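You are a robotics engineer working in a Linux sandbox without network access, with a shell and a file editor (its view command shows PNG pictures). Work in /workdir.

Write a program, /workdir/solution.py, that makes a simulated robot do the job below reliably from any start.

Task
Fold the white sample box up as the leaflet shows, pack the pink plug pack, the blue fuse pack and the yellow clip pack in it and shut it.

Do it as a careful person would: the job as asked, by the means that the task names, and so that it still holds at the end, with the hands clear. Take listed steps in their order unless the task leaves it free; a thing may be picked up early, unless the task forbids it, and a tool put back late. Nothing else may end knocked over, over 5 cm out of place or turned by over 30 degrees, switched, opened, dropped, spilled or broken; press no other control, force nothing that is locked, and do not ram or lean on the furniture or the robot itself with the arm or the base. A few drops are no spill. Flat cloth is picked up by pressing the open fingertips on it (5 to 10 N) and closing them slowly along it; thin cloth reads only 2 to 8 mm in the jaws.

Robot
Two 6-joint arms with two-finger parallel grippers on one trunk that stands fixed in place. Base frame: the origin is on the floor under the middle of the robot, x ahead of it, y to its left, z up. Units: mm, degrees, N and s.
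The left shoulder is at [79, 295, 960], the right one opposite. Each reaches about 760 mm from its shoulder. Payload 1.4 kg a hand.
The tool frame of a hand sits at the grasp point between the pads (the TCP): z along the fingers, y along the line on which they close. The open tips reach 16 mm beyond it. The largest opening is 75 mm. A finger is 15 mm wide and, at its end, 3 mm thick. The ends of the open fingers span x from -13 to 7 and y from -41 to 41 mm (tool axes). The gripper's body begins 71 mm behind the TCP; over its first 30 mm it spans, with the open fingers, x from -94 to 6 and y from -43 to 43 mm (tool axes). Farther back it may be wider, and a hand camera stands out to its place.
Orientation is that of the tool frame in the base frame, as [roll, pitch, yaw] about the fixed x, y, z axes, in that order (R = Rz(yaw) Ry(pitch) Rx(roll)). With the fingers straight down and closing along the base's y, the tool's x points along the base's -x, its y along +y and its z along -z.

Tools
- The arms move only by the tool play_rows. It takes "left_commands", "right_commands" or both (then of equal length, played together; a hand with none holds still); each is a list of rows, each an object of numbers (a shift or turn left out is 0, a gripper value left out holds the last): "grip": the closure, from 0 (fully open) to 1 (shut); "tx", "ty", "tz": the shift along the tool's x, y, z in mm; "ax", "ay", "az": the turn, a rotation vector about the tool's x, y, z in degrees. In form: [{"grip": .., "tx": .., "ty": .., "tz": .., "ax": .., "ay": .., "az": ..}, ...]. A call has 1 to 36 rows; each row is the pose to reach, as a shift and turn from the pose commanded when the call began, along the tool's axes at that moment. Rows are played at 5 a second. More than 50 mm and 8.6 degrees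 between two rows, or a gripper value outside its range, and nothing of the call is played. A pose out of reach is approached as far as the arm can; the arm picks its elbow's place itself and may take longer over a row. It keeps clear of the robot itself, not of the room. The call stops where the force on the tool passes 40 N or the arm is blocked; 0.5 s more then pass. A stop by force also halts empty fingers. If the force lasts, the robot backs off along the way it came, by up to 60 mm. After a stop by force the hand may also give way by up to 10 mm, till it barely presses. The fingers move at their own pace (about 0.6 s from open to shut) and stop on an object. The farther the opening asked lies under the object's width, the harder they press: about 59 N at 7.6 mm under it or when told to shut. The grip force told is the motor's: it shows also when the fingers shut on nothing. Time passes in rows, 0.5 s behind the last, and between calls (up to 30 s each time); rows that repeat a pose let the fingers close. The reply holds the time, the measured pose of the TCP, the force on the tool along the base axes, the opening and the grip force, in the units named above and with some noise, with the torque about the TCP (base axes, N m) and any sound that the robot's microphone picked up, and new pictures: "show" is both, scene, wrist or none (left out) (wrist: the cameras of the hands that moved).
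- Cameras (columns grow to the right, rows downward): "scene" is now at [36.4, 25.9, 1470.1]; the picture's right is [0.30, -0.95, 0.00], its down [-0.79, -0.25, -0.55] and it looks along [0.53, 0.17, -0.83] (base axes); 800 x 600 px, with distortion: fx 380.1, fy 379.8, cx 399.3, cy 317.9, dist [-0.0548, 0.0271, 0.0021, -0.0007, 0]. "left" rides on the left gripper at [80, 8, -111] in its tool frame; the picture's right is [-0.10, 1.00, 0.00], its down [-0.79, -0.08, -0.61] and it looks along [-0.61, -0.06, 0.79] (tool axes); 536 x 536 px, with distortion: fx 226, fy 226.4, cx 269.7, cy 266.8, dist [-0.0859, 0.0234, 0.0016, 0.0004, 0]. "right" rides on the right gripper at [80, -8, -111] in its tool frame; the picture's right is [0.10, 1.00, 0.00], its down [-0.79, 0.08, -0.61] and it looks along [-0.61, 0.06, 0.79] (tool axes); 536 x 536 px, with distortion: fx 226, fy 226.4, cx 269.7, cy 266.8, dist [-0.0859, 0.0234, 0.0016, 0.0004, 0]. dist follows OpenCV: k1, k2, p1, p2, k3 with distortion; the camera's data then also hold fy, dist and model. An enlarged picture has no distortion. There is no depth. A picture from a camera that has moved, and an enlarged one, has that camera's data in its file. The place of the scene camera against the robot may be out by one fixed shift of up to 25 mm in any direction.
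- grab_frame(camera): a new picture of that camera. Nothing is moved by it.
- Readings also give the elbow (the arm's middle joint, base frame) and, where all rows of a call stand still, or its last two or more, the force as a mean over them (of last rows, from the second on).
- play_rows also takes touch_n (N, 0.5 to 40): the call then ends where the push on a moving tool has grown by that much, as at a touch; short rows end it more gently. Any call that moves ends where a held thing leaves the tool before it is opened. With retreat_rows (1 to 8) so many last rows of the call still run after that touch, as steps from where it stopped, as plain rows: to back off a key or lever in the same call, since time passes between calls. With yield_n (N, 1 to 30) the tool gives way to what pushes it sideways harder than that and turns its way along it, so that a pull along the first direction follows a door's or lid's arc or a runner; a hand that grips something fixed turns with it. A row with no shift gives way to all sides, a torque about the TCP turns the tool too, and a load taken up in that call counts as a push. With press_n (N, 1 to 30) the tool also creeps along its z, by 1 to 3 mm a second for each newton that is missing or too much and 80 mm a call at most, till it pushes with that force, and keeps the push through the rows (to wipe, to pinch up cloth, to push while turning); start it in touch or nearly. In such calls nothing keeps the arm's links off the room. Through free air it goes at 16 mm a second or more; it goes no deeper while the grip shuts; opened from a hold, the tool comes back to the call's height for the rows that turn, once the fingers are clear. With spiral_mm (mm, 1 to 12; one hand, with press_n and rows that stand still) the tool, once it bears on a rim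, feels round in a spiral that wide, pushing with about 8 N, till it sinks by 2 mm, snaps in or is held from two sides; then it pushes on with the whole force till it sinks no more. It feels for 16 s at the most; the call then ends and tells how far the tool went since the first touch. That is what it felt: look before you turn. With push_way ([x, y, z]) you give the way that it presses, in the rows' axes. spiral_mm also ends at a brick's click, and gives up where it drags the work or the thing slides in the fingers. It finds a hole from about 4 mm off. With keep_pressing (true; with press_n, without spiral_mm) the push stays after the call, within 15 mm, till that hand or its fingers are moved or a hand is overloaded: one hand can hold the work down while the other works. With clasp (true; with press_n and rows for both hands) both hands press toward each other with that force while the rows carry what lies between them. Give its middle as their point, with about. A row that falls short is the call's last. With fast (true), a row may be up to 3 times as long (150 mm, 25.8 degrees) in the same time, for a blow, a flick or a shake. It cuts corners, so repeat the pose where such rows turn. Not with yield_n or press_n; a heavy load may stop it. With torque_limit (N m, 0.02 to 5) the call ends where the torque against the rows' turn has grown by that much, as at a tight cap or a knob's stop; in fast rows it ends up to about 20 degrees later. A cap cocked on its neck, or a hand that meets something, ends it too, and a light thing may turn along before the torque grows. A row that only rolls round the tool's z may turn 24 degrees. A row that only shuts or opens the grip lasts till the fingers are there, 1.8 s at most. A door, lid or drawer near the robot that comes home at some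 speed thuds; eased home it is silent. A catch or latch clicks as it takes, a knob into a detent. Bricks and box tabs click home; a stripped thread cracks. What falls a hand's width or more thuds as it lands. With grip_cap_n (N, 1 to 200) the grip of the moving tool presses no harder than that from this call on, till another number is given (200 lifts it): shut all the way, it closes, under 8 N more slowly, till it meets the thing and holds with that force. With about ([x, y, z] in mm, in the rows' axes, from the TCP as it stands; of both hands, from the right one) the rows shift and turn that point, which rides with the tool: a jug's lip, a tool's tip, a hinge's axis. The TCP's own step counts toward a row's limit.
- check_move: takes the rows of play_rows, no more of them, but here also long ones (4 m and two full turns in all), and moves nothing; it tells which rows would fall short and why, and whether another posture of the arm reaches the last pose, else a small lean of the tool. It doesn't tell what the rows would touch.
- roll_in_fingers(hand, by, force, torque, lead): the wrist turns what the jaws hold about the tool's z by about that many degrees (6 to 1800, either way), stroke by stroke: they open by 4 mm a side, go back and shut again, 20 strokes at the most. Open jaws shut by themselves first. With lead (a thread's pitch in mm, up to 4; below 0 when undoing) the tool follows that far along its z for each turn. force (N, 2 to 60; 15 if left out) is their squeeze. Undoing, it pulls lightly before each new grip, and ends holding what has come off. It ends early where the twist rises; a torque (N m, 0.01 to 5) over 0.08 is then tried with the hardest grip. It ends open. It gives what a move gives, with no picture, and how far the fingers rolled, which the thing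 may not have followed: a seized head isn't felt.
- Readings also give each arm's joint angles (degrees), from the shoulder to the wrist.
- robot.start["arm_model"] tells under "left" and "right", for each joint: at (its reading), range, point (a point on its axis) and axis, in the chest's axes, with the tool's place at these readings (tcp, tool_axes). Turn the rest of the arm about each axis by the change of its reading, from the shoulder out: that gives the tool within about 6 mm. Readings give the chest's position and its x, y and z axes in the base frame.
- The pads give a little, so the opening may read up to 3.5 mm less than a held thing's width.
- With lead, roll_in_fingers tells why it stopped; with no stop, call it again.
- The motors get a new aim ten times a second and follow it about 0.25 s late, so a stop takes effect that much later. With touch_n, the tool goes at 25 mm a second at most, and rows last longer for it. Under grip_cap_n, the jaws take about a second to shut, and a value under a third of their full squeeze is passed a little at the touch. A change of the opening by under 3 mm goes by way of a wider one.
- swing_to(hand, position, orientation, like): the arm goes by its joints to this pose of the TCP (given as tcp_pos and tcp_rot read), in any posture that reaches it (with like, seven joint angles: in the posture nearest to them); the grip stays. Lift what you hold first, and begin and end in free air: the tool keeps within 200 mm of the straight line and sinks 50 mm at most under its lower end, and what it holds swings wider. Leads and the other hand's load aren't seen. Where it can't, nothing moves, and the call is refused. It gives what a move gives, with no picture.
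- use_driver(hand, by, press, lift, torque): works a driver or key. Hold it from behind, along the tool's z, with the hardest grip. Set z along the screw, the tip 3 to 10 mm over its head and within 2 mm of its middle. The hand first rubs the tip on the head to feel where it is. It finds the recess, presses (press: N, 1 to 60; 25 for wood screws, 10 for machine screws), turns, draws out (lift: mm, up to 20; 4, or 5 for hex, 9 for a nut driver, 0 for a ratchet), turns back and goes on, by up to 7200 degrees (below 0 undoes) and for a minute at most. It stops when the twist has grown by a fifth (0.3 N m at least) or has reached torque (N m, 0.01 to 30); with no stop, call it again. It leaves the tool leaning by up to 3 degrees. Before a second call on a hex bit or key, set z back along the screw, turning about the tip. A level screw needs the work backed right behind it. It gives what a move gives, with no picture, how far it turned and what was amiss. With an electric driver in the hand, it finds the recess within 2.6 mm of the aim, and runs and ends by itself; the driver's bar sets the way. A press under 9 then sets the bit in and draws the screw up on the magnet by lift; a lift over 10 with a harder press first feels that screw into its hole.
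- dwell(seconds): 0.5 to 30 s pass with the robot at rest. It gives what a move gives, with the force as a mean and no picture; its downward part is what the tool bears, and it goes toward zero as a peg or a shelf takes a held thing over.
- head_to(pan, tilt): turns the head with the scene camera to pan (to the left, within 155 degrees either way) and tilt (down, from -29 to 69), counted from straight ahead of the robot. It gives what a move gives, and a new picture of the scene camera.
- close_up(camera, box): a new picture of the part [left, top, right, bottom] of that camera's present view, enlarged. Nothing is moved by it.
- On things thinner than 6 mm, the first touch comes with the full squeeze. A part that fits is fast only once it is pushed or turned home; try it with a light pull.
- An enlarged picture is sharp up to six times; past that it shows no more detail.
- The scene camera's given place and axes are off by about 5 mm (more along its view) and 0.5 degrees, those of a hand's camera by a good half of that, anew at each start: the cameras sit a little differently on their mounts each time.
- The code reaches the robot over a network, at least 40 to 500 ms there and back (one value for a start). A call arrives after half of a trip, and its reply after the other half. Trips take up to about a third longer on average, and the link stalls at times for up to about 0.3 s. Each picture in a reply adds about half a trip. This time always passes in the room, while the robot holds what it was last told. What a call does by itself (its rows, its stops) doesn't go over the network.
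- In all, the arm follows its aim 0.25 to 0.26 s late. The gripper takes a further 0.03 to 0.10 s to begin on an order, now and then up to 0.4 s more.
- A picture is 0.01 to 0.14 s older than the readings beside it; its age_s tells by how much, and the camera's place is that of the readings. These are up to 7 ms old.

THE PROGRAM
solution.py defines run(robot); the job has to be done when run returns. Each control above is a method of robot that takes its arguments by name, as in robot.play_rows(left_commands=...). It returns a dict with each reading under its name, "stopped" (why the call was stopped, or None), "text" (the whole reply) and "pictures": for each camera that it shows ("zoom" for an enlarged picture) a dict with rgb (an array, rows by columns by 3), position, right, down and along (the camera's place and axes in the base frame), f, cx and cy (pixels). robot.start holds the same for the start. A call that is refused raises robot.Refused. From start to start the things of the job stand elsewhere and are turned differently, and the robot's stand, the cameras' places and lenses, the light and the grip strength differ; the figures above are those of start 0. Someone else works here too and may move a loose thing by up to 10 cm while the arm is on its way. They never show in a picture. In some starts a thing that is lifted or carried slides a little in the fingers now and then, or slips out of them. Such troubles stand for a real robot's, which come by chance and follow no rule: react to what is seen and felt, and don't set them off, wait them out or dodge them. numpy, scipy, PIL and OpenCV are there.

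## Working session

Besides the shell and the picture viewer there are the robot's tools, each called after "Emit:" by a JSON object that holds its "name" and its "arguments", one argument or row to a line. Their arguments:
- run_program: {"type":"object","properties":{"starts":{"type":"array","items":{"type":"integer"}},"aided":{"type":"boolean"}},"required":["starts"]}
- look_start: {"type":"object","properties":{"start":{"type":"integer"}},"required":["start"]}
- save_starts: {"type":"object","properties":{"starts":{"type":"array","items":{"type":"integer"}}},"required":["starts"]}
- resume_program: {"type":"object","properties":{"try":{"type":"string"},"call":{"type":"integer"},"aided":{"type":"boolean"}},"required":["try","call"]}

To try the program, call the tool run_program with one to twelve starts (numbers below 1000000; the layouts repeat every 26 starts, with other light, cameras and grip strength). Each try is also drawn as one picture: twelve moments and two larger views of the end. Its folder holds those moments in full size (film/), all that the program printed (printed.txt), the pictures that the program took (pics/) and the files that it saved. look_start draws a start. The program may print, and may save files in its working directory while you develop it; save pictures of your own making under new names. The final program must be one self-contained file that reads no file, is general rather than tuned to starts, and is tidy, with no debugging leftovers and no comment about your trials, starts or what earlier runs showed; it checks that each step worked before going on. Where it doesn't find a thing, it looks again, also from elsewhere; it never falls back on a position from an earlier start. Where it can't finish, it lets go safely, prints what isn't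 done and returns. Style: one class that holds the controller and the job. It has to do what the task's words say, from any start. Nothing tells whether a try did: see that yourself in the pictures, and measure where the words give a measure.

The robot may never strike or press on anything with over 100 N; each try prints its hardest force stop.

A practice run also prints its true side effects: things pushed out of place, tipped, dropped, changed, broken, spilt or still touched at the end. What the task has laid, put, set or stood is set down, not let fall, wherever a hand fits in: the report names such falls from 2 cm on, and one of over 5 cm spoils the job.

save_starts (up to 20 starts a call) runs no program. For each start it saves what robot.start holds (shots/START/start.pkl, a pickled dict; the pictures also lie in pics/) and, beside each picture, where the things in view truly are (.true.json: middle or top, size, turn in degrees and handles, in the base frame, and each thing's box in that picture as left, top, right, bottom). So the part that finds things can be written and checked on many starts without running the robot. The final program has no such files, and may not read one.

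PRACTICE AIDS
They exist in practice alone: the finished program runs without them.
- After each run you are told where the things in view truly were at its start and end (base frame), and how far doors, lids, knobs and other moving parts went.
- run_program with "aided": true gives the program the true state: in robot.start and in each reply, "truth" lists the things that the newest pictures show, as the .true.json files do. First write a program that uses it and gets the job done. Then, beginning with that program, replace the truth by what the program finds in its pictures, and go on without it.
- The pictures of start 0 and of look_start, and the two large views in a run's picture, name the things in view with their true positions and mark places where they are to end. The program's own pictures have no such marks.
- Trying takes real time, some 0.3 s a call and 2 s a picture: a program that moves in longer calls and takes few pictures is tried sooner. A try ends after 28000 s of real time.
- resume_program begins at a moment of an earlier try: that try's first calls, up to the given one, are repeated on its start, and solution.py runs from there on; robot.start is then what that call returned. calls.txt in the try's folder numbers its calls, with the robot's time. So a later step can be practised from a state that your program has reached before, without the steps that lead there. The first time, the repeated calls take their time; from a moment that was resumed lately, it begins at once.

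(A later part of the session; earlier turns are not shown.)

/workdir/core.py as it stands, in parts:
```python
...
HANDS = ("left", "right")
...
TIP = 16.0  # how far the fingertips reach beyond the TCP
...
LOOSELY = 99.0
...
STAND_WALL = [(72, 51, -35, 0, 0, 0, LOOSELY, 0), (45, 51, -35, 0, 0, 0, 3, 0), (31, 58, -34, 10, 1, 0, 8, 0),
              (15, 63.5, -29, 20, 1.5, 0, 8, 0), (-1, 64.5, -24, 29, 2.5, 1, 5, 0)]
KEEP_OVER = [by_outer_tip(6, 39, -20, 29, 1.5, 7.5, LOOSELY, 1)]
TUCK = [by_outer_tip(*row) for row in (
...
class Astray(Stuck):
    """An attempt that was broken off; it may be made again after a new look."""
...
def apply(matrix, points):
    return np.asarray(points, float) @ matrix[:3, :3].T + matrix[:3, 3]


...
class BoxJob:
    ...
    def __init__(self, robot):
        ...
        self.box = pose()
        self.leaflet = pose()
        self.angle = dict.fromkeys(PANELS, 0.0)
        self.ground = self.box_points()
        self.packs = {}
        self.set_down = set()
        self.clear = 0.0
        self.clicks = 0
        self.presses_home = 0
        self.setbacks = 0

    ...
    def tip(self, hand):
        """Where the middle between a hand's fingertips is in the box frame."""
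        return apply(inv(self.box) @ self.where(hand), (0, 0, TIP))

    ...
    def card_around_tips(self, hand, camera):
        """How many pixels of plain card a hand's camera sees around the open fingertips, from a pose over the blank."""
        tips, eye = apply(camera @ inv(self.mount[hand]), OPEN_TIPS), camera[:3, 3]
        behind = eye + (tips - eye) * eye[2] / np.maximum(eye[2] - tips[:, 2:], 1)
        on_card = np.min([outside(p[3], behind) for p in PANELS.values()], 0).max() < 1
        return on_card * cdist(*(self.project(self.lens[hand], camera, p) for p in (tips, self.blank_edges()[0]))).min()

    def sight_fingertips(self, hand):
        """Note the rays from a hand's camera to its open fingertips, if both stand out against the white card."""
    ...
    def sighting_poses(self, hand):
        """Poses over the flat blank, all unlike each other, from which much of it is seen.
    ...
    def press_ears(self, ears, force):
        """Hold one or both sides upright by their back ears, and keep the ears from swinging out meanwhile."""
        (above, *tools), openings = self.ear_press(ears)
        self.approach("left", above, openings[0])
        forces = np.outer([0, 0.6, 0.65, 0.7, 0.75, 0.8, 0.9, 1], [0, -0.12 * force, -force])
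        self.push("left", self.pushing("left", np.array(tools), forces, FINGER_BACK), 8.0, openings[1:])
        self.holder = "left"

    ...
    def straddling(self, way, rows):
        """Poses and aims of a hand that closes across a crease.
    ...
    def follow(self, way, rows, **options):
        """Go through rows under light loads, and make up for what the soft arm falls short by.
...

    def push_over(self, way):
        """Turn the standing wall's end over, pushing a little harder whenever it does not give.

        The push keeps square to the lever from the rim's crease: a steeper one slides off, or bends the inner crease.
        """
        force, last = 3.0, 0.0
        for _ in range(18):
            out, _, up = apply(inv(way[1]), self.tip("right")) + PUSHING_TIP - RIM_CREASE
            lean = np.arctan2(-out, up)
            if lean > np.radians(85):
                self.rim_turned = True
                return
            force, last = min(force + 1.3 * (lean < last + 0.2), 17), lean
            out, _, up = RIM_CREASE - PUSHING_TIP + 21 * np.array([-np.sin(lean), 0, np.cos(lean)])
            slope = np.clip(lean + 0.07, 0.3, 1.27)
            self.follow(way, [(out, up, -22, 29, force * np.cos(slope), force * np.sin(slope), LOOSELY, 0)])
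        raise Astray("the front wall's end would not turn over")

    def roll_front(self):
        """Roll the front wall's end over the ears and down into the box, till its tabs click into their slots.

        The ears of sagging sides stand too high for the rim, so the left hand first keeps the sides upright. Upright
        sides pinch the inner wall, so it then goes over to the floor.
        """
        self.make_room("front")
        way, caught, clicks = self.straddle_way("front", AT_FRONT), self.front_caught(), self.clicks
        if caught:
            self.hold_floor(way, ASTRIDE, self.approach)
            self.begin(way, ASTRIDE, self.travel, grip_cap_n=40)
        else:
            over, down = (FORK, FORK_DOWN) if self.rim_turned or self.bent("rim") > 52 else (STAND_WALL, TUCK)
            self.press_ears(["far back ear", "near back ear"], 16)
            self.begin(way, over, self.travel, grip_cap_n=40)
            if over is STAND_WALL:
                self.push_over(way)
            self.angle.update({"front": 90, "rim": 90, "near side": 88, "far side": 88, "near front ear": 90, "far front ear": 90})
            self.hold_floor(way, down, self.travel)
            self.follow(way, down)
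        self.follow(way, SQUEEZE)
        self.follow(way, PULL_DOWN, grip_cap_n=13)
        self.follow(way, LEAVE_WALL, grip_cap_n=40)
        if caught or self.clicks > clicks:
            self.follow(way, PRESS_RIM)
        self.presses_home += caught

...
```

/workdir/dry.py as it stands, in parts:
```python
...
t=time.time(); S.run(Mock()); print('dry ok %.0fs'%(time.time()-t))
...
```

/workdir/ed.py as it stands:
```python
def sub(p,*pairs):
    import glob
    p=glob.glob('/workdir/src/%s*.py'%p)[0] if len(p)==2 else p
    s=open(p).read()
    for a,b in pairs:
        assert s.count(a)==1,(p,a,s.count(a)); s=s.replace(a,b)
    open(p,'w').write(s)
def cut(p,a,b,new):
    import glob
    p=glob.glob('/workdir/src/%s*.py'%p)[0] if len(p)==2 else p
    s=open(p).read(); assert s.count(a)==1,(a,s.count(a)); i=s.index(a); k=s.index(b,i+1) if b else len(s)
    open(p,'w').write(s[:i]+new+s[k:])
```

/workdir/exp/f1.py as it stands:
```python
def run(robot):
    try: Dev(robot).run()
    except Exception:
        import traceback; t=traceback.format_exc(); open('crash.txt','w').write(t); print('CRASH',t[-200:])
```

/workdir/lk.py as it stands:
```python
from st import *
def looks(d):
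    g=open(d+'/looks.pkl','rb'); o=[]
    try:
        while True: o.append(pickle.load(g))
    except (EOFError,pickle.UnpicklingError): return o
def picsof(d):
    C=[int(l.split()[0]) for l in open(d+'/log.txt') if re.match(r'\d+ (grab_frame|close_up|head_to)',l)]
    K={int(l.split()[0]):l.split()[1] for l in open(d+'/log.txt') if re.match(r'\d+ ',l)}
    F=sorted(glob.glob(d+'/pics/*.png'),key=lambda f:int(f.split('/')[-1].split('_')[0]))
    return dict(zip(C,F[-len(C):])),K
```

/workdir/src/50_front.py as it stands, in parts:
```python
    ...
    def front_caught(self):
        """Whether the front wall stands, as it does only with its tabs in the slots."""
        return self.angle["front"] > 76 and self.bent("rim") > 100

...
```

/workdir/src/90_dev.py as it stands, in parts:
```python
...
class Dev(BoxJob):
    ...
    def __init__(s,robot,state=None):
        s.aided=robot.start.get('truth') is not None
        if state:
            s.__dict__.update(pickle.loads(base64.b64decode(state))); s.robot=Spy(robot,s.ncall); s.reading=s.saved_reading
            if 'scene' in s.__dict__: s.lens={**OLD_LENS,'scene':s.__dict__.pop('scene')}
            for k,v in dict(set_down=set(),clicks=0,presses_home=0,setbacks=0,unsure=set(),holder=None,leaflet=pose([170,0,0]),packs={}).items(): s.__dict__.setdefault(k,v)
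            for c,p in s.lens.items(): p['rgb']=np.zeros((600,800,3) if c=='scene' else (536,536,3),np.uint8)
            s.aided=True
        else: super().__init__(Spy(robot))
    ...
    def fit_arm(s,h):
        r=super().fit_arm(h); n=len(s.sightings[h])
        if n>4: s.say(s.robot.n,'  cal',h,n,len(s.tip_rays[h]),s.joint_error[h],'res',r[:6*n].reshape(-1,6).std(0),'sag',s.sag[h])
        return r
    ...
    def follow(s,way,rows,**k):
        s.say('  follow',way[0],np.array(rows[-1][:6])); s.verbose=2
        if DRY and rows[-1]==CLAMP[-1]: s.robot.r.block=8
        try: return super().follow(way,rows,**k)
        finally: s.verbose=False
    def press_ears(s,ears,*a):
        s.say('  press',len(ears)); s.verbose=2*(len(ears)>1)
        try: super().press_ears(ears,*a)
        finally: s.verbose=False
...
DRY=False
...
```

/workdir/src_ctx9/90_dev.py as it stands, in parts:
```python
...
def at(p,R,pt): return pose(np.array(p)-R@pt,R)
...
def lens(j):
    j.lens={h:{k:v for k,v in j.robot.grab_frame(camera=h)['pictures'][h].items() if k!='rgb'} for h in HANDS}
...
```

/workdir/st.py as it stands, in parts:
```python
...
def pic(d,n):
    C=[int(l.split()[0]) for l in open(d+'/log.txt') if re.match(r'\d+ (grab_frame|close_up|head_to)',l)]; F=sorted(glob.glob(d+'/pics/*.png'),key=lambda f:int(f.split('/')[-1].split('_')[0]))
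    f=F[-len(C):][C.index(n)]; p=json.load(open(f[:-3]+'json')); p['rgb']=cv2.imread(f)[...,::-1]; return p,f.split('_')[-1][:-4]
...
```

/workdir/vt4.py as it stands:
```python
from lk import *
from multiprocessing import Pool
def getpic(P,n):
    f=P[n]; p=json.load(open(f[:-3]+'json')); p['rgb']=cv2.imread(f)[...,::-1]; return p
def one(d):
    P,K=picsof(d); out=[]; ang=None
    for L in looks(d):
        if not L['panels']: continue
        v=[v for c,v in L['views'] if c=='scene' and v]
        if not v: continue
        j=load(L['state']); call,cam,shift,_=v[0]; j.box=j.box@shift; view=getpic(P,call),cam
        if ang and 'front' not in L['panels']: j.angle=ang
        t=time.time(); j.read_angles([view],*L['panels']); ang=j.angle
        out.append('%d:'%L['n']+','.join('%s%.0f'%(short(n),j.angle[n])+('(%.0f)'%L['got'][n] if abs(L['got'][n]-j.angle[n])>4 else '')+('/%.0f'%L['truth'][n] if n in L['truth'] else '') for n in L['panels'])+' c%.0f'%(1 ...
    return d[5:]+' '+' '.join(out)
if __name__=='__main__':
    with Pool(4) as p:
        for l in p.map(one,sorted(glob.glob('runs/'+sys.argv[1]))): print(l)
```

```bash
cd /workdir; cat > /tmp/e.py <<'E'
from ed import *
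cut('50','    def push_over(self','    def roll_front(self','''    def push_over(self, way):
        """Turn the standing wall's end over, pushing a little harder whenever it does not give.

        The push keeps square to the lever from the rim's crease, as a steeper one would slide off or bend the inner
        crease instead. On too short a lever it is flatter, so that the fingertip slides up.
        """
        pivot, force, last = apply(self.straddling(way, [AT_RIM])[0][0], (0, 0, TIP)), 4.0, 0.0
        for _ in range(18):
            out, _, up = (self.tip("right") - pivot) @ way[1][:3, :3]
            lean, short = np.arctan2(-out, up), max(RIM_LEVER - np.hypot(out, up), 0)
            if lean > np.radians(85):
                self.rim_turned = True
                return self.follow(way, KEEP_OVER)
            force, last = min(force + 1.3 * (lean < last + 0.2), 17), lean
            slope = np.clip(lean + 0.07 - 0.06 * short, 0, 1.27)
            self.follow(way, [np.add(AT_RIM, (-RIM_LEVER * np.sin(lean), RIM_LEVER * np.cos(lean), 0, 0,
                                              force * np.cos(slope), force * np.sin(slope), 0, 0))])
        raise Astray("the front wall's end would not turn over")

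''')
sub('00',("(-1, 64.5, -24, 29, 2.5, 1, 5, 0)]\n","(-1, 65, -24, 29, 2.5, 0.5, 5, 0)]\nAT_RIM, RIM_LEVER = (2.8, 43.5, -22, 29, 0, 0, LOOSELY, 0), 21.0\n"),
("        self.presses_home = 0\n","        self.rim_turned = False\n        self.presses_home = 0\n"))
sub('90',("presses_home=0,","presses_home=0,rim_turned=False,"),
("    def press_ears(s,ears,*a):","    def push_over(s,way):\n        try: super().push_over(way)\n        except Astray:\n            if not DRY: raise\n    def press_ears(s,ears,*a):"))
E
PYTHONPATH=$PYTHONPATH:. python3 /tmp/e.py; export OMP_NUM_THREADS=1 OPENBLAS_NUM_THREADS=1; time python3 vt6.py '07[56]_*' rim,front
```

```text
075_start26 458 ['rim', 'front'] new [63. 47.] old [113.  89.] true [56. 46.] c0.28
075_start27 385 ['rim', 'front'] new [77. 91.] old [77. 91.] true [89. 89.] c0.44
075_start28 372 ['rim', 'front'] new [60. 90.] old [66. 90.] true [90. 90.] c0.35
075_start28 425 ['rim', 'front'] new [66. 90.] old [66. 90.] true [90. 89.] c0.40
075_start29 519 ['rim', 'front'] new [63. 91.] old [63. 91.] true [90. 89.] c0.36
075_start31 348 ['rim', 'front'] new [80. 88.] old [83. 93.] true [90. 89.] c0.42
075_start32 486 ['rim', 'front'] new [81. 90.] old [89. 92.] true [90. 90.] c0.38
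075_start32 534 ['rim', 'front'] new [82. 88.] old [84. 89.] true [90. 89.] c0.41
075_start33 446 ['rim', 'front'] new [56. 56.] old [51. 58.] true [62. 52.] c0.31
075_start33 588 ['rim', 'front'] new [76. 90.] old [66. 90.] true [90. 89.] c0.39
075_start34 360 ['rim', 'front'] new [59. 52.] old [113.  92.] true [60. 52.] c0.17
075_start34 591 ['rim', 'front'] new [68. 90.] old [68. 91.] true [90. 89.] c0.36
075_start35 338 ['rim', 'front'] new [55. 54.] old [56. 54.] true [61. 52.] c0.14
075_start35 427 ['rim', 'front'] new [52. 91.] old [84. 91.] true [90. 90.] c0.32
075_start35 492 ['rim', 'front'] new [85. 91.] old [66. 91.] true [90. 89.] c0.31
075_start35 547 ['rim', 'front'] new [66. 91.] old [60. 91.] true [90. 89.] c0.34
075_start38 374 ['rim', 'front'] new [80. 91.] old [80. 91.] true [90. 89.] c0.29
076_start54 387 ['rim', 'front'] new [60. 91.] old [65. 90.] true [90. 89.] c0.43
076_start55 370 ['rim', 'front'] new [76. 90.] old [66. 90.] true [90. 89.] c0.46
076_start56 380 ['rim', 'front'] new [81. 91.] old [81. 91.] true [90. 89.] c0.40
076_start57 265 ['rim', 'front'] new [16. 46.] old [16. 46.] true [15. 92.] c0.29
076_start58 409 ['rim', 'front'] new [14. 53.] old [14. 53.] true [23. 91.] c0.33
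076_start58 464 ['rim', 'front'] new [20. 55.] old [20. 55.] true [34. 91.] c0.37
076_start58 517 ['rim', 'front'] new [28. 57.] old [-1. 88.] true [50. 91.] c0.38
076_start58 571 ['rim', 'front'] new [36. 55.] old [36. 56.] true [59. 43.] c0.45
076_start58 628 ['rim', 'front'] new [37. 56.] old [39. 54.] true [56. 70.] c0.44
076_start58 685 ['rim', 'front'] new [40. 54.] old [40. 55.] true [57. 70.] c0.44
076_start58 744 ['rim', 'front'] new [41. 54.] old [40. 56.] true [58. 66.] c0.46
076_start58 801 ['rim', 'front'] new [45. 55.] old [45. 56.] true [60. 71.] c0.50
076_start60 322 ['rim', 'front'] new [52. 50.] old [52. 50.] true [70. 88.] c0.45
076_start60 440 ['rim', 'front'] new [60.  4.] old [60.  4.] true [53. 14.] c0.32
076_start60 598 ['rim', 'front'] new [56. -1.] old [56. -1.] true [48. 13.] c0.41
076_start60 694 ['rim', 'front'] new [56.  0.] old [56.  0.] true [48. 13.] c0.40
076_start60 792 ['rim', 'front'] new [56. -1.] old [56. -1.] true [48. 13.] c0.43
076_start61 390 ['rim', 'front'] new [76. 90.] old [76. 90.] true [90. 89.] c0.40
076_start62 224 ['rim', 'front'] new [ 9. 23.] old [10. 22.] true [15. 44.] c0.30
076_start64 348 ['rim', 'front'] new [35. 55.] old [24. 50.] true [62. 90.] c0.14
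076_start64 407 ['rim', 'front'] new [24. 50.] old [87. 55.] true [58. 91.] c0.12
076_start64 612 ['rim', 'front'] new [74. 91.] old [74. 91.] true [90. 89.] c0.43
89 bad new/old [34 34] mean [4.36, 4.52] c pct [0.14, 0.28, 0.38]
real	6m52.014s
user	11m25.441s
sys	0m1.020s
```

```bash
cd /workdir; sed -i 's/self.angle\["front"\] > 76 and self.bent("rim") > 100/self.angle["front"] > 76 and self.bent("rim") > 80/' src/50_front.py; for d in runs/076_*; do grep -B3 ASTRAY $d/log.txt | grep 'stopped\|ASTRAY' | grep -v 'hand.s way' | sed 's/play_rows.*\[.stopped/stopped/; s/the commanded pose.*//' | cut -c1-130 | sed "s/^/${d:14} /"; done; python3 build.py exp/f1.py; (OMP_NUM_THREADS=1 OPENBLAS_NUM_THREADS=1 timeout 500 python3 dry2.py 0 12 2>&1 | tail -12 | cut -c1-250)
```

```text
53 221 stopped in row 16 (left hand): the held thing left the tool; 
53 # 221   ASTRAY Astray the left hand was stopped
53 240 stopped in row 16 (right hand): the held thing left the tool; 
53 # 240   ASTRAY Astray the right hand was stopped
54 247 stopped in row 17 (right hand): the held thing left the tool; 
54 # 247   ASTRAY Astray the right hand was stopped
55 213 stopped in row 17 (right hand): the held thing left the tool; 
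55 # 213   ASTRAY Astray the right hand was stopped
55 222 stopped in row 17 (right hand): the held thing left the tool; 
55 # 222   ASTRAY Astray the right hand was stopped
58 # 183   ASTRAY Astray the box has moved
58 303 stopped in row 17 (left hand): the held thing left the tool; 
58 # 303   ASTRAY Astray the left hand was stopped
58 312 stopped in row 17 (left hand): the held thing left the tool; 
58 # 312   ASTRAY Astray the left hand was stopped
59 43 stopped in row 1 (left hand): the force on the tool passed its limit at 40 N (the readings are from after the stop); 
59 # 43   ASTRAY Astray the left hand was stopped
59 215 stopped in row 16 (right hand): the held thing left the tool; 
59 # 215   ASTRAY Astray the right hand was stopped
59 # 466   ASTRAY Astray the pink plug pack is not where it was
60 52 stopped in row 3 (left hand): the force on the tool passed its limit at 40 N (the readings are from after the stop); 
60 # 52   ASTRAY Astray the left hand was stopped
60 194 stopped in row 18 (left hand): the held thing left the tool; 
60 # 194   ASTRAY Astray the left hand was stopped
60 204 stopped in row 18 (right hand): the held thing left the tool; 
60 # 204   ASTRAY Astray the right hand was stopped
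61 238 stopped in row 17 (right hand): the held thing left the tool; 
61 # 238   ASTRAY Astray the right hand was stopped
61 247 stopped in row 18 (right hand): the held thing left the tool; 
61 # 247   ASTRAY Astray the right hand was stopped
62 175 stopped in row 16 (left hand): the held thing left the tool; 
62 # 175   ASTRAY Astray the left hand was stopped
64 235 stopped in row 18 (left hand): the held thing left the tool; 
64 # 235   ASTRAY Astray the left hand was stopped
64 338 stopped in row 1 (right hand): the held thing left the tool; 
64 # 339   ASTRAY Astray the left hand was stopped
64 # 744   ASTRAY Astray the yellow clip pack is not where it was
0: NS43 (NS top22 l0) FS-11 SLIDE[-36, -105, 0] >20 FS20 FBE57 NBE51 FFE39 NFE37 rim46 front12 tilt8 front12 tilt8 || end [428. 128. -24.] edge+62 14s sim474 ^^^^^^^^^^^^^^^^^^^^^^^^^^^^^^^^^^^^^^^^^^^^^^^^^^^^^^^^^^^^^^^^^^^^ /                      
12: NS52 FS3 FBE41 NBE63 FFE7 NFE38 rim31 front-6 SLIDE[-12, -15, 12] >15 tilt32 front15 tilt32 || end [496. 128.  13.] edge+113 16s sim530 ^^^^^^^^^^^^^^^^^^^^^^^^^^^^^^^^^^^^^^^^^^^^^^^^^^^^^^^^^^^^^^^^^^^^ /                                       f
```

```bash
cd /workdir; cat dry2.py | cut -c1-220; ls /tmp/dry* | head; cat /tmp/dry*/crash.txt /tmp/dry*/*/crash.txt 2>/dev/null | tail -20
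```

```text
# planning dry run from the calibrated state of each layout
import os,sys,pickle,base64,numpy as np,time,glob,io,contextlib,traceback
sys.path.insert(0,'/workdir')
src=open('/workdir/dry.py').read().split('S.DRY=True')[0]; exec(src)
S.DRY=True; S.LIMIT=9999
def first_state(s):
    d=[d for d in sorted(glob.glob(f'/workdir/runs/07[23]_start{s}'))][-1]; g=open(d+'/looks.pkl','rb'); o=None
    while True:
        l=pickle.load(g)
        if l['panels']: break
        o=l
    f=sorted(glob.glob(d+'/pics/*_scene.png'),key=lambda f:int(f.split('/')[-1].split('_')[0]))
    f=[p for p in f if int(p.split('/')[-1].split('_')[0])>0][0]
    return o['state'],cv2.imread(f)[...,::-1]
class Plan(Dev):
    out=[]
    def read_angles(s,views,n,*o):
        a=s.angle
        if s.did!=n: return
        s.did=None
        if 'side' in n: a[n]=33 if a[n]<20 else 66 if a[n]<50 else 78
        elif ' ear' in n: a[n]=88; a[o[0]]=66
        elif 'wing' in n: a[n]=40 if a[n]<20 else 90
        elif n=='flap': a[n]=58
        elif n=='rim' and a[n]<5: a[n]=12
    did=None
    def pinch(s,p,*a): super().pinch(p,*a); s.did=p
    def sweep_ear(s,p): super().sweep_ear(p); s.did=p
    def roll_front(s): super().roll_front(); s.clicks=2
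    def right_side(s,p):
        s.press_ears([p.replace('side','back ear')],8); s.angle[p]=80; s.clear_hands()
    def slide_box(s,shift):
        super().slide_box(shift); s.out.append('SLIDE%s'%to_step(shift)[[0,1,5]].round().astype(int).tolist())
    def make_room(s,*st):
        r=s.step_room(st[0],pose()[None])[0]; s.out.append('%s%.0f'%(short(st[0]),r)); super().make_room(*st)
        if r<=0: s.out.append('>%.0f'%s.step_room(st[0],pose()[None])[0])
    def plan_pinch(s,*a):
        top,way=super().plan_pinch(*a)
        if top<26: s.out.append('(%s top%d %s)'%(short(a[0]),top,way and way[0][0]+str(way[3])))
        return top,way
    def plan_stow(s,name,mirror):
        p=super().plan_stow(name,mirror); s.out.append('%s%.0f%s'%(name[0],s.plan_carry(name,inv(s.box)@s.packs[name][0],p[-1][None])[0],p[0][0])); return p
    def straddle_way(s,*a):
        w=super().straddle_way(*a); s.out.append('tilt%d'%w[3]); return w
def one(k):
    global STATE
    st,im=first_state(k); STATE=base64.b64encode(st).decode(); os.makedirs(f'/tmp/dry/{k}',exist_ok=True); os.chdir(f'/tmp/dry/{k}'); os.system('rm -f *')
    j=Plan(Mock(),STATE); j.out=[]; j.lens['scene']['rgb']=im; j.survey_table(); t=time.time(); o=io.StringIO()
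    for h in HANDS: j.sag[h]*=0
    with contextlib.redirect_stdout(o):
        j.get_ready=lambda:None
        try: j.run()
        except Exception: print(traceback.format_exc()[-500:])
    P=j.table@j.box; out=[a for a,b in zip(j.out,[0]+j.out) if a!=b]
    return '%d: '%k+' '.join(out)+' || end %s edge%+.0f %.0fs sim%.0f '%(to_step(P)[[0,1,5]].round(),P[0,3]-apply(j.table,j.ground)[:,0].min(),time.time()-t,j.robot.r.t)+' / '.join(dict.fromkeys(o.getvalue().replace('The
if __name__=='__main__':
    from multiprocessing import Pool
    with Pool(2) as p:
        for r in p.imap(one,[int(a) for a in sys.argv[1:]] or range(13)): print(r,flush=True)
0
12
log.txt
looks.pkl
states.pkl
```

```bash
cd /workdir; (OMP_NUM_THREADS=1 OPENBLAS_NUM_THREADS=1 timeout 500 python3 dry2.py 0 2>&1 | tail -12 | cut -c250-900)
```

```text
                  force * np.cos(slope), force * np.sin(slope), 0, 0))]) /                                       ^^^^^^^^^^^^^^^^^^^^^^^^^^^^^^^^^^^^^^^^^^^^^^^^^^^^^^ /   File "/workdir/solution.py", line 204
```

```bash
cd /workdir; sed -i 's/if DRY and rows\[-1\]==CLAMP\[-1\]/if DRY and tuple(rows[-1])==CLAMP[-1]/' src/90_dev.py; python3 build.py exp/f1.py; (OMP_NUM_THREADS=1 OPENBLAS_NUM_THREADS=1 timeout 500 python3 dry2.py 0 12 2>&1 | tail -12 | cut -c1-400); cat > /tmp/e.py <<'E'
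# calibration poses: margin around the tips, and replay of the tip sighting
from lk import *
for d in sorted(glob.glob('runs/076_*')):
    j=at(d,41); o=[]
    for c,p in j.lens.items(): p['rgb']=np.zeros((600,800,3) if c=='scene' else (536,536,3),np.uint8)
    for h in HANDS:
        P=j.sighting_poses(h); o.append([round(j.card_around_tips(h,t@j.mount[h])) for t in P])
        o.append([round(j.card_around_tips(h,inv(j.box)@c)) for _,c in j.sightings[h]])
    print(d[14:],*o)
for d,c,h in (('58',27,'right'),('58',8,'left')):
    d='runs/076_start'+d; j=at(d,41); j.tip_rays={h:[]}
    class R:
        def close_up(s,**k): return {'pictures':{'zoom':pic(d,c)[0]}}
    j.robot=R(); j.sight_fingertips(h); r=j.fit_arm(h); print(j.tip_rays,r[:42].reshape(-1,6).std(0))
E
PYTHONPATH=$PYTHONPATH:. python3 /tmp/e.py
```

```text
0: NS43 (NS top22 l0) FS-11 SLIDE[-36, -105, 0] >20 FS20 FBE57 NBE51 FFE39 NFE37 rim46 front12 tilt8 front12 tilt8 NW52 FW39 flap172 lid-9 SLIDE[0, -30, 0] >20 p3l b-5l y3l tilt24 tilt-32 tilt24 tilt-32 || end [416. 100. -24.] edge+50 29s sim999 
12: NS52 FS3 FBE41 NBE63 FFE7 NFE38 rim31 front-6 SLIDE[-12, -15, 12] >15 tilt32 front15 tilt32 NW73 FW74 flap155 lid2 p10l b2l y-4l tilt32 tilt-8 tilt32 tilt-8 || end [496. 128.  13.] edge+113 26s sim1035 
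52 [0, 3, 0, 0, 0, 0, 36] [0, 21, 4, 0, 0, 21, 31] [0, 5, 5, 1, 5, 13, 30] [0, 10, 1, 7, 2, 10, 21]
53 [0, 0, 1, 11, 0, 0, 34] [0, 0, 2, 13, 0, 0, 0] [0, 0, 12, 0, 14, 0, 24] [0, 0, 9, 0, 0, 0, 0]
54 [29, 0, 45, 0, 4, 0, 51] [0, 42, 6, 0, 0, 33, 0] [0, 7, 0, 20, 0, 0, 37] [0, 5, 0, 0, 19, 20, 4]
55 [0, 10, 7, 3, 0, 44, 51] [0, 22, 2, 0, 0, 0, 3] [0, 0, 20, 0, 1, 0, 31] [0, 0, 0, 19, 1, 3, 0]
56 [0, 2, 7, 35, 5, 0, 31] [0, 0, 10, 34, 8, 0, 0] [0, 8, 0, 0, 0, 0, 30] [0, 0, 9, 11, 0, 6, 0]
57 [0, 25, 7, 0, 0, 8, 31] [0, 33, 5, 11, 1, 0, 0] [0, 11, 0, 0, 0, 6, 32] [0, 0, 0, 17, 0, 32, 21]
58 [1, 8, 9, 0, 5, 25, 33] [19, 6, 10, 7, 0, 26, 0] [0, 11, 0, 6, 0, 7, 35] [0, 4, 3, 10, 16, 0, 26]
59 [0, 34, 2, 6, 0, 0, 30] [0, 30, 17, 3, 0, 0, 42] [0, 0, 39, 3, 0, 12, 31] [0, 6, 0, 0, 17, 32, 11]
60 [0, 0, 13, 22, 3, 0, 45] [0, 0, 14, 0, 0, 0, 0] [0, 16, 11, 3, 3, 9, 36] [0, 15, 13, 12, 3, 6, 30]
61 [0, 9, 0, 0, 0, 0, 51] [0, 15, 33, 0, 4, 0, 3] [0, 0, 0, 0, 0, 7, 20] [0, 0, 0, 0, 20, 0, 7]
62 [20, 20, 15, 17, 0, 0, 44] [22, 16, 20, 22, 0, 0, 0] [0, 0, 24, 0, 11, 11, 37] [0, 0, 21, 6, 27, 0, 0]
64 [0, 0, 25, 22, 4, 0, 43] [0, 20, 6, 0, 24, 18, 0] [0, 0, 0, 0, 0, 0, 31] [0, 0, 1, 0, 0, 14, 19]
{'right': []} [0.7 0.6 0.5 0.6 0.7 0.5]
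{'left': [array([[-0.3, -0.1],
       [ 0.3, -0.2]])]} [0.5 1.2 1.  0.8 0.8 0.5]
```

```bash
cd /workdir; ./b f1 - - 2>&1 | tail -3
```

```text
The box is folded, packed and shut.
dry ok 27s
```

Emit:
{"name": "run_program", "arguments": {
  "starts": [60,30,78,79,80,81,83,84,85,87,89,90],
  "aided": true
}}

```text
start 60: the program ran to its end; ended at 1477 s after 728 calls; force stops 0; side effects: none; picture: runs/077_start60/film.png
truly, at the start (base frame, mm): white sample box middle [410.0, 37.0, 751.0], turned -18.0 degrees; pink plug pack middle [364.0, -270.0, 759.0], turned -65.0 degrees; white sample box inside top [410.0, 39.0, 753.0], turned -18.0 degrees; blue fuse pack middle [294.0, -146.0, 759.0], turned 89.0 degrees; yellow clip pack middle [444.0, -238.0, 759.0], turned -104.0 degrees; blue trial plug middle [355.0, -365.0, 794.0], turned -90.0 degrees; white sample box left front ear middle [295.0, -16.0, 751.0], turned to -0.0 degrees (shut 90.0, open 0.0); white sample box left side middle [321.0, 66.0, 751.0], turned to -0.0 degrees (shut 90.0, open 0.0); red trial plug middle [355.0, -430.0, 794.0], turned -90.0 degrees; white sample box front wall middle [385.0, -42.0, 751.0], turned to -0.0 degrees (shut 90.0, open 0.0); white sample box wall top middle [377.0, -66.0, 751.0], turned to -0.0 degrees (shut 90.0, open 0.0); white sample box left back ear middle [346.0, 144.0, 751.0], turned to 0.0 degrees (shut 90.0, open 0.0); white sample box inner wall middle [370.0, -89.0, 751.0], turned to 0.0 degrees (shut 90.0, open 0.0); white twin adaptor middle [457.0, -400.0, 786.0], turned -90.0 degrees; white sample box back wall middle [435.0, 117.0, 751.0], turned to -0.0 degrees (shut 90.0, open 0.0); white sample box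 right front ear middle [473.0, -72.0, 751.0], turned to -0.0 degrees (shut 90.0, open 0.0)
truly, at the end (base frame, mm): white sample box middle [357.0, 51.0, 751.0], turned -7.0 degrees; white sample box inside top [358.0, 53.0, 753.0], turned -7.0 degrees; red trial plug middle [355.0, -430.0, 794.0], turned -90.0 degrees; blue trial plug middle [355.0, -365.0, 794.0], turned -90.0 degrees; orange pilot light middle [340.0, -590.0, 789.0], turned -90.0 degrees; white twin adaptor middle [457.0, -400.0, 786.0], turned -90.0 degrees; pin fit test work board middle [410.0, -590.0, 765.0], turned -90.0 degrees; pin fit tester middle [458.0, -590.0, 780.0], turned -90.0 degrees; white sample box left back ear middle [318.0, 115.0, 773.0], turned to 89.4 degrees (shut 90.0, open 0.0); white sample box back wall middle [365.0, 113.0, 773.0], turned to 87.0 degrees (shut 90.0, open 0.0); white sample box lid middle [358.0, 58.0, 795.0], turned to 92.2 degrees (shut 90.0, open 0.0); white sample box left lid wing middle [293.0, 63.0, 780.0], turned to 97.1 degrees (shut 90.0, open 0.0); white sample box left side middle [286.0, 60.0, 773.0], turned to 89.0 degrees (shut 90.0, open 0.0); white sample box right side middle [429.0, 42.0, 773.0], turned to 89.0 degrees (shut 90.0, open 0.0)
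truly, parts that move: white sample box left front ear turns from 90 (shut) to 0 (open) degrees: -0 at the start, -0 to 139.4 on the way, 89.5 at the end; white sample box left side turns from 90 (shut) to 0 (open) degrees: -0 at the start, -0 to 132.8 on the way, 89 at the end; white sample box front wall turns from 90 (shut) to 0 (open) degrees: -0 at the start, -0.1 to 90.7 on the way, 89.4 at the end; white sample box wall top turns from 90 (shut) to 0 (open) degrees: -0 at the start, -2.3 to 97.8 on the way, 81.7 at the end; white sample box left back ear turns from 90 (shut) to 0 (open) degrees: 0 at the start, 0 to 158.3 on the way, 89.4 at the end; white sample box inner wall turns from 90 (shut) to 0 (open) degrees: 0 at the start, 0 to 106.2 on the way, 97.3 at the end; white sample box back wall turns from 90 (shut) to 0 (open) degrees: -0 at the start, -0.3 to 90.7 on the way, 87 at the end; white sample box right front ear turns from 90 (shut) to 0 (open) degrees: -0 at the start, -2.4 to 148.9 on the way, 89.5 at the end
The box is folded, packed and shut.

start 30: the program ran to its end; ended at 1466 s after 789 calls; force stops 0; side effects: none; picture: runs/077_start30/film.png
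truly, at the start (base frame, mm): white sample box middle [448.0, 196.0, 751.0], turned 16.0 degrees; pink plug pack middle [422.0, -119.0, 759.0], turned -90.0 degrees; white sample box inside top [447.0, 197.0, 753.0], turned 16.0 degrees; blue fuse pack middle [515.0, -10.0, 759.0], turned -71.0 degrees; yellow clip pack middle [415.0, -15.0, 759.0], turned -84.0 degrees; white sample box left back ear middle [336.0, 250.0, 751.0], turned to 0.0 degrees (shut 90.0, open 0.0); white sample box left side middle [358.0, 170.0, 751.0], turned to -0.0 degrees (shut 90.0, open 0.0); white sample box back wall middle [425.0, 276.0, 751.0], turned to -0.0 degrees (shut 90.0, open 0.0); white sample box left lid wing middle [323.0, 331.0, 751.0], turned to 0.0 degrees (shut 90.0, open 0.0); white sample box left front ear middle [381.0, 88.0, 751.0], turned to -0.0 degrees (shut 90.0, open 0.0); white sample box lid middle [404.0, 351.0, 751.0], turned to -0.0 degrees (shut 90.0, open 0.0); white sample box front wall middle [470.0, 115.0, 751.0], turned to -0.0 degrees (shut 90.0, open 0.0); white sample box wall top middle [477.0, 91.0, 751.0], turned to -0.0 degrees (shut 90.0, open 0.0); white sample box right back ear middle [515.0, 300.0, 751.0], turned to 0.0 degrees (shut 90.0, open 0.0); white sample box right side middle [537.0, 221.0, 751.0], turned to -0.0 degrees (shut 90.0, open 0.0); white sample box inner wall middle [484.0, 68.0, 751.0], turned to 0.0 degrees (shut 90.0, open 0.0)
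truly, at the end (base frame, mm): white sample box middle [394.0, 176.0, 751.0], turned 19.0 degrees; white sample box inside top [393.0, 177.0, 753.0], turned 19.0 degrees; orange pilot light middle [390.0, -440.0, 789.0], turned -90.0 degrees; white sample box back wall middle [373.0, 235.0, 773.0], turned to 87.1 degrees (shut 90.0, open 0.0); white sample box left back ear middle [330.0, 215.0, 773.0], turned to 89.4 degrees (shut 90.0, open 0.0); red trial plug middle [405.0, -280.0, 794.0], turned -90.0 degrees; white sample box lid middle [392.0, 182.0, 795.0], turned to 92.6 degrees (shut 90.0, open 0.0); white sample box left lid wing middle [331.0, 159.0, 779.0], turned to 98.6 degrees (shut 90.0, open 0.0); pin fit test work board middle [460.0, -440.0, 765.0], turned -90.0 degrees; white sample box right side middle [462.0, 199.0, 773.0], turned to 89.0 degrees (shut 90.0, open 0.0); white sample box left side middle [326.0, 152.0, 773.0], turned to 89.0 degrees (shut 90.0, open 0.0); blue trial plug middle [405.0, -215.0, 794.0], turned -90.0 degrees; pin fit tester middle [508.0, -440.0, 780.0], turned -90.0 degrees; white sample box wall top middle [413.0, 120.0, 795.0], turned to 81.3 degrees (shut 90.0, open 0.0); white sample box lid flap middle [410.0, 128.0, 778.0], turned to 86.7 degrees (shut 90.0, open 0.0); white sample box inner wall middle [412.0, 124.0, 774.0], turned to 97.6 degrees (shut 90.0, open 0.0)
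truly, parts that move: white sample box left back ear turns from 90 (shut) to 0 (open) degrees: 0 at the start, 0 to 157.2 on the way, 89.4 at the end; white sample box left side turns from 90 (shut) to 0 (open) degrees: -0 at the start, -0 to 129.3 on the way, 89 at the end; white sample box back wall turns from 90 (shut) to 0 (open) degrees: -0 at the start, -0.3 to 90.7 on the way, 87.1 at the end; white sample box left lid wing turns from 90 (shut) to 0 (open) degrees: 0 at the start, 0 to 165.1 on the way, 98.6 at the end; white sample box left front ear turns from 90 (shut) to 0 (open) degrees: -0 at the start, -0 to 145 on the way, 89.5 at the end; white sample box lid turns from 90 (shut) to 0 (open) degrees: -0 at the start, -0.1 to 92.6 on the way, 92.6 at the end; white sample box front wall turns from 90 (shut) to 0 (open) degrees: -0 at the start, -0.1 to 90.6 on the way, 89.4 at the end; white sample box wall top turns from 90 (shut) to 0 (open) degrees: -0 at the start, -0 to 97.7 on the way, 81.3 at the end
Broke an attempt off: the left hand was stopped
The box is folded, packed and shut.

start 78: the program ran to its end; ended at 1861 s after 810 calls; force stops 2, the hardest at 40 N; side effects: none; picture: runs/077_start78/film.png
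truly, at the start (base frame, mm): white sample box middle [509.0, 208.0, 751.0], turned -24.0 degrees; pink plug pack middle [416.0, -76.0, 759.0], turned 49.0 degrees; white sample box inside top [510.0, 209.0, 753.0], turned -24.0 degrees; blue fuse pack middle [567.0, -78.0, 759.0], turned 167.0 degrees; yellow clip pack middle [564.0, -8.0, 759.0], turned -68.0 degrees; white sample box left side middle [424.0, 246.0, 751.0], turned to -0.0 degrees (shut 90.0, open 0.0); white sample box left front ear middle [389.0, 168.0, 751.0], turned to -0.0 degrees (shut 90.0, open 0.0); orange pilot light middle [440.0, -390.0, 789.0], turned -90.0 degrees; white sample box left back ear middle [458.0, 321.0, 751.0], turned to 0.0 degrees (shut 90.0, open 0.0); white sample box front wall middle [475.0, 132.0, 751.0], turned to -0.0 degrees (shut 90.0, open 0.0); white sample box wall top middle [465.0, 109.0, 751.0], turned to -0.0 degrees (shut 90.0, open 0.0); white sample box inner wall middle [455.0, 86.0, 751.0], turned to 0.0 degrees (shut 90.0, open 0.0); white sample box back wall middle [543.0, 284.0, 751.0], turned to -0.0 degrees (shut 90.0, open 0.0); white sample box left lid wing middle [501.0, 391.0, 751.0], turned to 0.0 degrees (shut 90.0, open 0.0); pin fit test work board middle [510.0, -390.0, 765.0], turned -90.0 degrees; red trial plug middle [455.0, -230.0, 794.0], turned -90.0 degrees
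truly, at the end (base frame, mm): white sample box middle [403.0, 149.0, 751.0], turned -4.0 degrees; white sample box inside top [403.0, 151.0, 753.0], turned -4.0 degrees; orange pilot light middle [440.0, -390.0, 789.0], turned -90.0 degrees; white sample box left back ear middle [360.0, 211.0, 773.0], turned to 89.4 degrees (shut 90.0, open 0.0); white sample box back wall middle [408.0, 212.0, 773.0], turned to 87.3 degrees (shut 90.0, open 0.0); white sample box left lid wing middle [339.0, 159.0, 775.0], turned to 97.0 degrees (shut 90.0, open 0.0); white sample box lid middle [404.0, 156.0, 791.0], turned to 96.0 degrees (shut 90.0, open 0.0); white sample box left side middle [332.0, 154.0, 773.0], turned to 89.9 degrees (shut 90.0, open 0.0); red trial plug middle [455.0, -230.0, 794.0], turned -90.0 degrees; pin fit test work board middle [510.0, -390.0, 765.0], turned -90.0 degrees; white sample box right side middle [475.0, 144.0, 773.0], turned to 89.8 degrees (shut 90.0, open 0.0); white sample box wall top middle [399.0, 91.0, 795.0], turned to 81.2 degrees (shut 90.0, open 0.0); white sample box left front ear middle [355.0, 94.0, 773.0], turned to 89.5 degrees (shut 90.0, open 0.0); white sample box lid flap middle [400.0, 99.0, 771.0], turned to 83.6 degrees (shut 90.0, open 0.0); white sample box inner wall middle [399.0, 95.0, 774.0], turned to 97.7 degrees (shut 90.0, open 0.0); white sample box front wall middle [399.0, 88.0, 773.0], turned to 89.4 degrees (shut 90.0, open 0.0)
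truly, parts that move: white sample box left side turns from 90 (shut) to 0 (open) degrees: -0 at the start, -0 to 133.6 on the way, 89.9 at the end; white sample box left front ear turns from 90 (shut) to 0 (open) degrees: -0 at the start, -0.4 to 141.4 on the way, 89.5 at the end; white sample box left back ear turns from 90 (shut) to 0 (open) degrees: 0 at the start, -0.4 to 155.5 on the way, 89.4 at the end; white sample box front wall turns from 90 (shut) to 0 (open) degrees: -0 at the start, -0 to 90.7 on the way, 89.4 at the end; white sample box wall top turns from 90 (shut) to 0 (open) degrees: -0 at the start, -0 to 96.6 on the way, 81.2 at the end; white sample box inner wall turns from 90 (shut) to 0 (open) degrees: 0 at the start, 0 to 110.1 on the way, 97.7 at the end; white sample box back wall turns from 90 (shut) to 0 (open) degrees: -0 at the start, -0.5 to 90.6 on the way, 87.3 at the end; white sample box left lid wing turns from 90 (shut) to 0 (open) degrees: 0 at the start, 0 to 166 on the way, 97 at the end
Broke an attempt off: the left hand was stopped
Broke an attempt off: the left hand was stopped
The box is folded, packed and shut.

start 79: the program ran to its end; ended at 1590 s after 811 calls; force stops 0; side effects: none; picture: runs/077_start79/film.png
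truly, at the start (base frame, mm): white sample box middle [523.0, 91.0, 751.0], turned 6.0 degrees; pink plug pack middle [409.0, -108.0, 759.0], turned -138.0 degrees; white sample box inside top [523.0, 93.0, 753.0], turned 6.0 degrees; blue fuse pack middle [497.0, -134.0, 759.0], turned -69.0 degrees; yellow clip pack middle [582.0, -147.0, 759.0], turned -74.0 degrees; blue trial plug middle [455.0, -265.0, 794.0], turned -90.0 degrees; white sample box left front ear middle [439.0, -3.0, 751.0], turned to -0.0 degrees (shut 90.0, open 0.0); red trial plug middle [455.0, -330.0, 794.0], turned -90.0 degrees; white sample box left back ear middle [422.0, 164.0, 751.0], turned to 0.0 degrees (shut 90.0, open 0.0); white sample box left side middle [430.0, 82.0, 751.0], turned to 0.0 degrees (shut 90.0, open 0.0); white sample box inner wall middle [537.0, -41.0, 751.0], turned to -0.0 degrees (shut 90.0, open 0.0); white sample box wall top middle [534.0, -16.0, 751.0], turned to -0.0 degrees (shut 90.0, open 0.0); white sample box front wall middle [532.0, 9.0, 751.0], turned to 0.0 degrees (shut 90.0, open 0.0); white sample box left lid wing middle [423.0, 246.0, 752.0], turned to 0.0 degrees (shut 90.0, open 0.0); white twin adaptor middle [557.0, -300.0, 786.0], turned -90.0 degrees; white sample box back wall middle [514.0, 174.0, 751.0], turned to 0.0 degrees (shut 90.0, open 0.0)
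truly, at the end (base frame, mm): white sample box middle [457.0, 96.0, 751.0], turned 12.0 degrees; white sample box inside top [456.0, 97.0, 753.0], turned 12.0 degrees; orange pilot light middle [440.0, -490.0, 789.0], turned -90.0 degrees; red trial plug middle [455.0, -330.0, 794.0], turned -90.0 degrees; blue trial plug middle [455.0, -265.0, 794.0], turned -90.0 degrees; white sample box left back ear middle [398.0, 143.0, 773.0], turned to 89.5 degrees (shut 90.0, open 0.0); white sample box back wall middle [444.0, 157.0, 773.0], turned to 87.2 degrees (shut 90.0, open 0.0); pin fit test work board middle [510.0, -490.0, 765.0], turned -90.0 degrees; white sample box lid middle [455.0, 102.0, 793.0], turned to 94.0 degrees (shut 90.0, open 0.0); white sample box left lid wing middle [392.0, 87.0, 778.0], turned to 95.8 degrees (shut 90.0, open 0.0); pin fit tester middle [558.0, -490.0, 780.0], turned -90.0 degrees; white sample box left side middle [387.0, 81.0, 773.0], turned to 89.3 degrees (shut 90.0, open 0.0); white twin adaptor middle [557.0, -300.0, 786.0], turned -90.0 degrees; white sample box right side middle [527.0, 110.0, 773.0], turned to 89.3 degrees (shut 90.0, open 0.0); white sample box wall top middle [469.0, 38.0, 795.0], turned to 81.2 degrees (shut 90.0, open 0.0); white sample box lid flap middle [467.0, 46.0, 775.0], turned to 85.6 degrees (shut 90.0, open 0.0)
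truly, parts that move: white sample box left front ear turns from 90 (shut) to 0 (open) degrees: -0 at the start, -0.7 to 142.8 on the way, 89.5 at the end; white sample box left back ear turns from 90 (shut) to 0 (open) degrees: 0 at the start, -0.7 to 162.1 on the way, 89.5 at the end; white sample box left side turns from 90 (shut) to 0 (open) degrees: 0 at the start, 0 to 134.5 on the way, 89.3 at the end; white sample box inner wall turns from 90 (shut) to 0 (open) degrees: -0 at the start, -1.2 to 110.6 on the way, 97.8 at the end; white sample box wall top turns from 90 (shut) to 0 (open) degrees: -0 at the start, -0 to 98.8 on the way, 81.2 at the end; white sample box front wall turns from 90 (shut) to 0 (open) degrees: 0 at the start, -0.1 to 90.6 on the way, 89.4 at the end; white sample box left lid wing turns from 90 (shut) to 0 (open) degrees: 0 at the start, 0 to 162.9 on the way, 95.8 at the end; white sample box back wall turns from 90 (shut) to 0 (open) degrees: 0 at the start, -0.3 to 90.8 on the way, 87.2 at the end
Broke an attempt off: the left hand was stopped
Broke an attempt off: the left hand was stopped
Broke an attempt off: the yellow clip pack was missed
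The box is folded, packed and shut.

start 80: the program ran to its end; ended at 1495 s after 784 calls; force stops 0; side effects: none; picture: runs/077_start80/film.png
truly, at the start (base frame, mm): white sample box middle [438.0, 37.0, 751.0], turned 9.0 degrees; pink plug pack middle [345.0, -156.0, 759.0], turned 70.0 degrees; white sample box inside top [438.0, 38.0, 753.0], turned 9.0 degrees; blue fuse pack middle [428.0, -179.0, 759.0], turned -174.0 degrees; yellow clip pack middle [502.0, -196.0, 759.0], turned -112.0 degrees; white sample box left side middle [346.0, 22.0, 751.0], turned to 0.0 degrees (shut 90.0, open 0.0); white sample box left back ear middle [333.0, 103.0, 751.0], turned to 0.0 degrees (shut 90.0, open 0.0); blue trial plug middle [405.0, -315.0, 794.0], turned -90.0 degrees; white sample box left front ear middle [360.0, -63.0, 751.0], turned to -0.0 degrees (shut 90.0, open 0.0); red trial plug middle [405.0, -380.0, 794.0], turned -90.0 degrees; white sample box left lid wing middle [330.0, 185.0, 751.0], turned to 0.0 degrees (shut 90.0, open 0.0); white sample box back wall middle [425.0, 119.0, 751.0], turned to -0.0 degrees (shut 90.0, open 0.0); white sample box front wall middle [452.0, -46.0, 751.0], turned to -0.0 degrees (shut 90.0, open 0.0); white sample box wall top middle [456.0, -70.0, 751.0], turned to -0.0 degrees (shut 90.0, open 0.0); white twin adaptor middle [507.0, -350.0, 786.0], turned -90.0 degrees; white sample box inner wall middle [460.0, -94.0, 751.0], turned to 0.0 degrees (shut 90.0, open 0.0)
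truly, at the end (base frame, mm): white sample box middle [417.0, 30.0, 751.0], turned 15.0 degrees; white sample box inside top [416.0, 32.0, 753.0], turned 15.0 degrees; red trial plug middle [405.0, -380.0, 794.0], turned -90.0 degrees; orange pilot light middle [390.0, -540.0, 789.0], turned -90.0 degrees; blue trial plug middle [405.0, -315.0, 794.0], turned -90.0 degrees; pin fit test work board middle [460.0, -540.0, 765.0], turned -90.0 degrees; white twin adaptor middle [507.0, -350.0, 786.0], turned -90.0 degrees; pin fit tester middle [508.0, -540.0, 780.0], turned -90.0 degrees; white sample box back wall middle [400.0, 90.0, 773.0], turned to 87.1 degrees (shut 90.0, open 0.0); white sample box left back ear middle [356.0, 74.0, 773.0], turned to 89.5 degrees (shut 90.0, open 0.0); white sample box lid middle [415.0, 37.0, 793.0], turned to 93.9 degrees (shut 90.0, open 0.0)
truly, parts that move: white sample box left side turns from 90 (shut) to 0 (open) degrees: 0 at the start, 0 to 131.2 on the way, 89.3 at the end; white sample box left back ear turns from 90 (shut) to 0 (open) degrees: 0 at the start, 0 to 157.2 on the way, 89.5 at the end; white sample box left front ear turns from 90 (shut) to 0 (open) degrees: -0 at the start, -0 to 145.9 on the way, 89.5 at the end; white sample box left lid wing turns from 90 (shut) to 0 (open) degrees: 0 at the start, 0 to 158.7 on the way, 93.3 at the end; white sample box back wall turns from 90 (shut) to 0 (open) degrees: -0 at the start, -0.2 to 90.8 on the way, 87.1 at the end; white sample box front wall turns from 90 (shut) to 0 (open) degrees: -0 at the start, -0 to 90.7 on the way, 89.3 at the end; white sample box wall top turns from 90 (shut) to 0 (open) degrees: -0 at the start, -0 to 97.3 on the way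, 85.8 at the end; white sample box inner wall turns from 90 (shut) to 0 (open) degrees: 0 at the start, 0 to 108.8 on the way, 93.2 at the end
Broke an attempt off: the arms were stopped
Parking again: the right hand was stopped
The box is folded, packed and shut.

start 81: the program ran to its end; ended at 1463 s after 747 calls; force stops 0; side effects: none; picture: runs/077_start81/film.png
truly, at the start (base frame, mm): white sample box middle [494.0, 110.0, 751.0], turned 20.0 degrees; pink plug pack middle [465.0, -152.0, 759.0], turned -113.0 degrees; white sample box inside top [493.0, 112.0, 753.0], turned 20.0 degrees; blue fuse pack middle [382.0, -93.0, 759.0], turned -161.0 degrees; yellow clip pack middle [562.0, -111.0, 759.0], turned -81.0 degrees; blue trial plug middle [455.0, -265.0, 794.0], turned -90.0 degrees; white sample box left back ear middle [378.0, 156.0, 751.0], turned to 0.0 degrees (shut 90.0, open 0.0); white sample box left side middle [406.0, 79.0, 751.0], turned to 0.0 degrees (shut 90.0, open 0.0); red trial plug middle [455.0, -330.0, 794.0], turned -90.0 degrees; white sample box left lid wing middle [360.0, 236.0, 751.0], turned to 0.0 degrees (shut 90.0, open 0.0); white sample box left front ear middle [436.0, -2.0, 751.0], turned to -0.0 degrees (shut 90.0, open 0.0); white sample box back wall middle [465.0, 189.0, 751.0], turned to -0.0 degrees (shut 90.0, open 0.0); white sample box lid middle [439.0, 262.0, 751.0], turned to -0.0 degrees (shut 90.0, open 0.0); white twin adaptor middle [557.0, -300.0, 786.0], turned -90.0 degrees; white sample box front wall middle [522.0, 32.0, 751.0], turned to -0.0 degrees (shut 90.0, open 0.0); white sample box wall top middle [531.0, 9.0, 751.0], turned to -0.0 degrees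 (shut 90.0, open 0.0)
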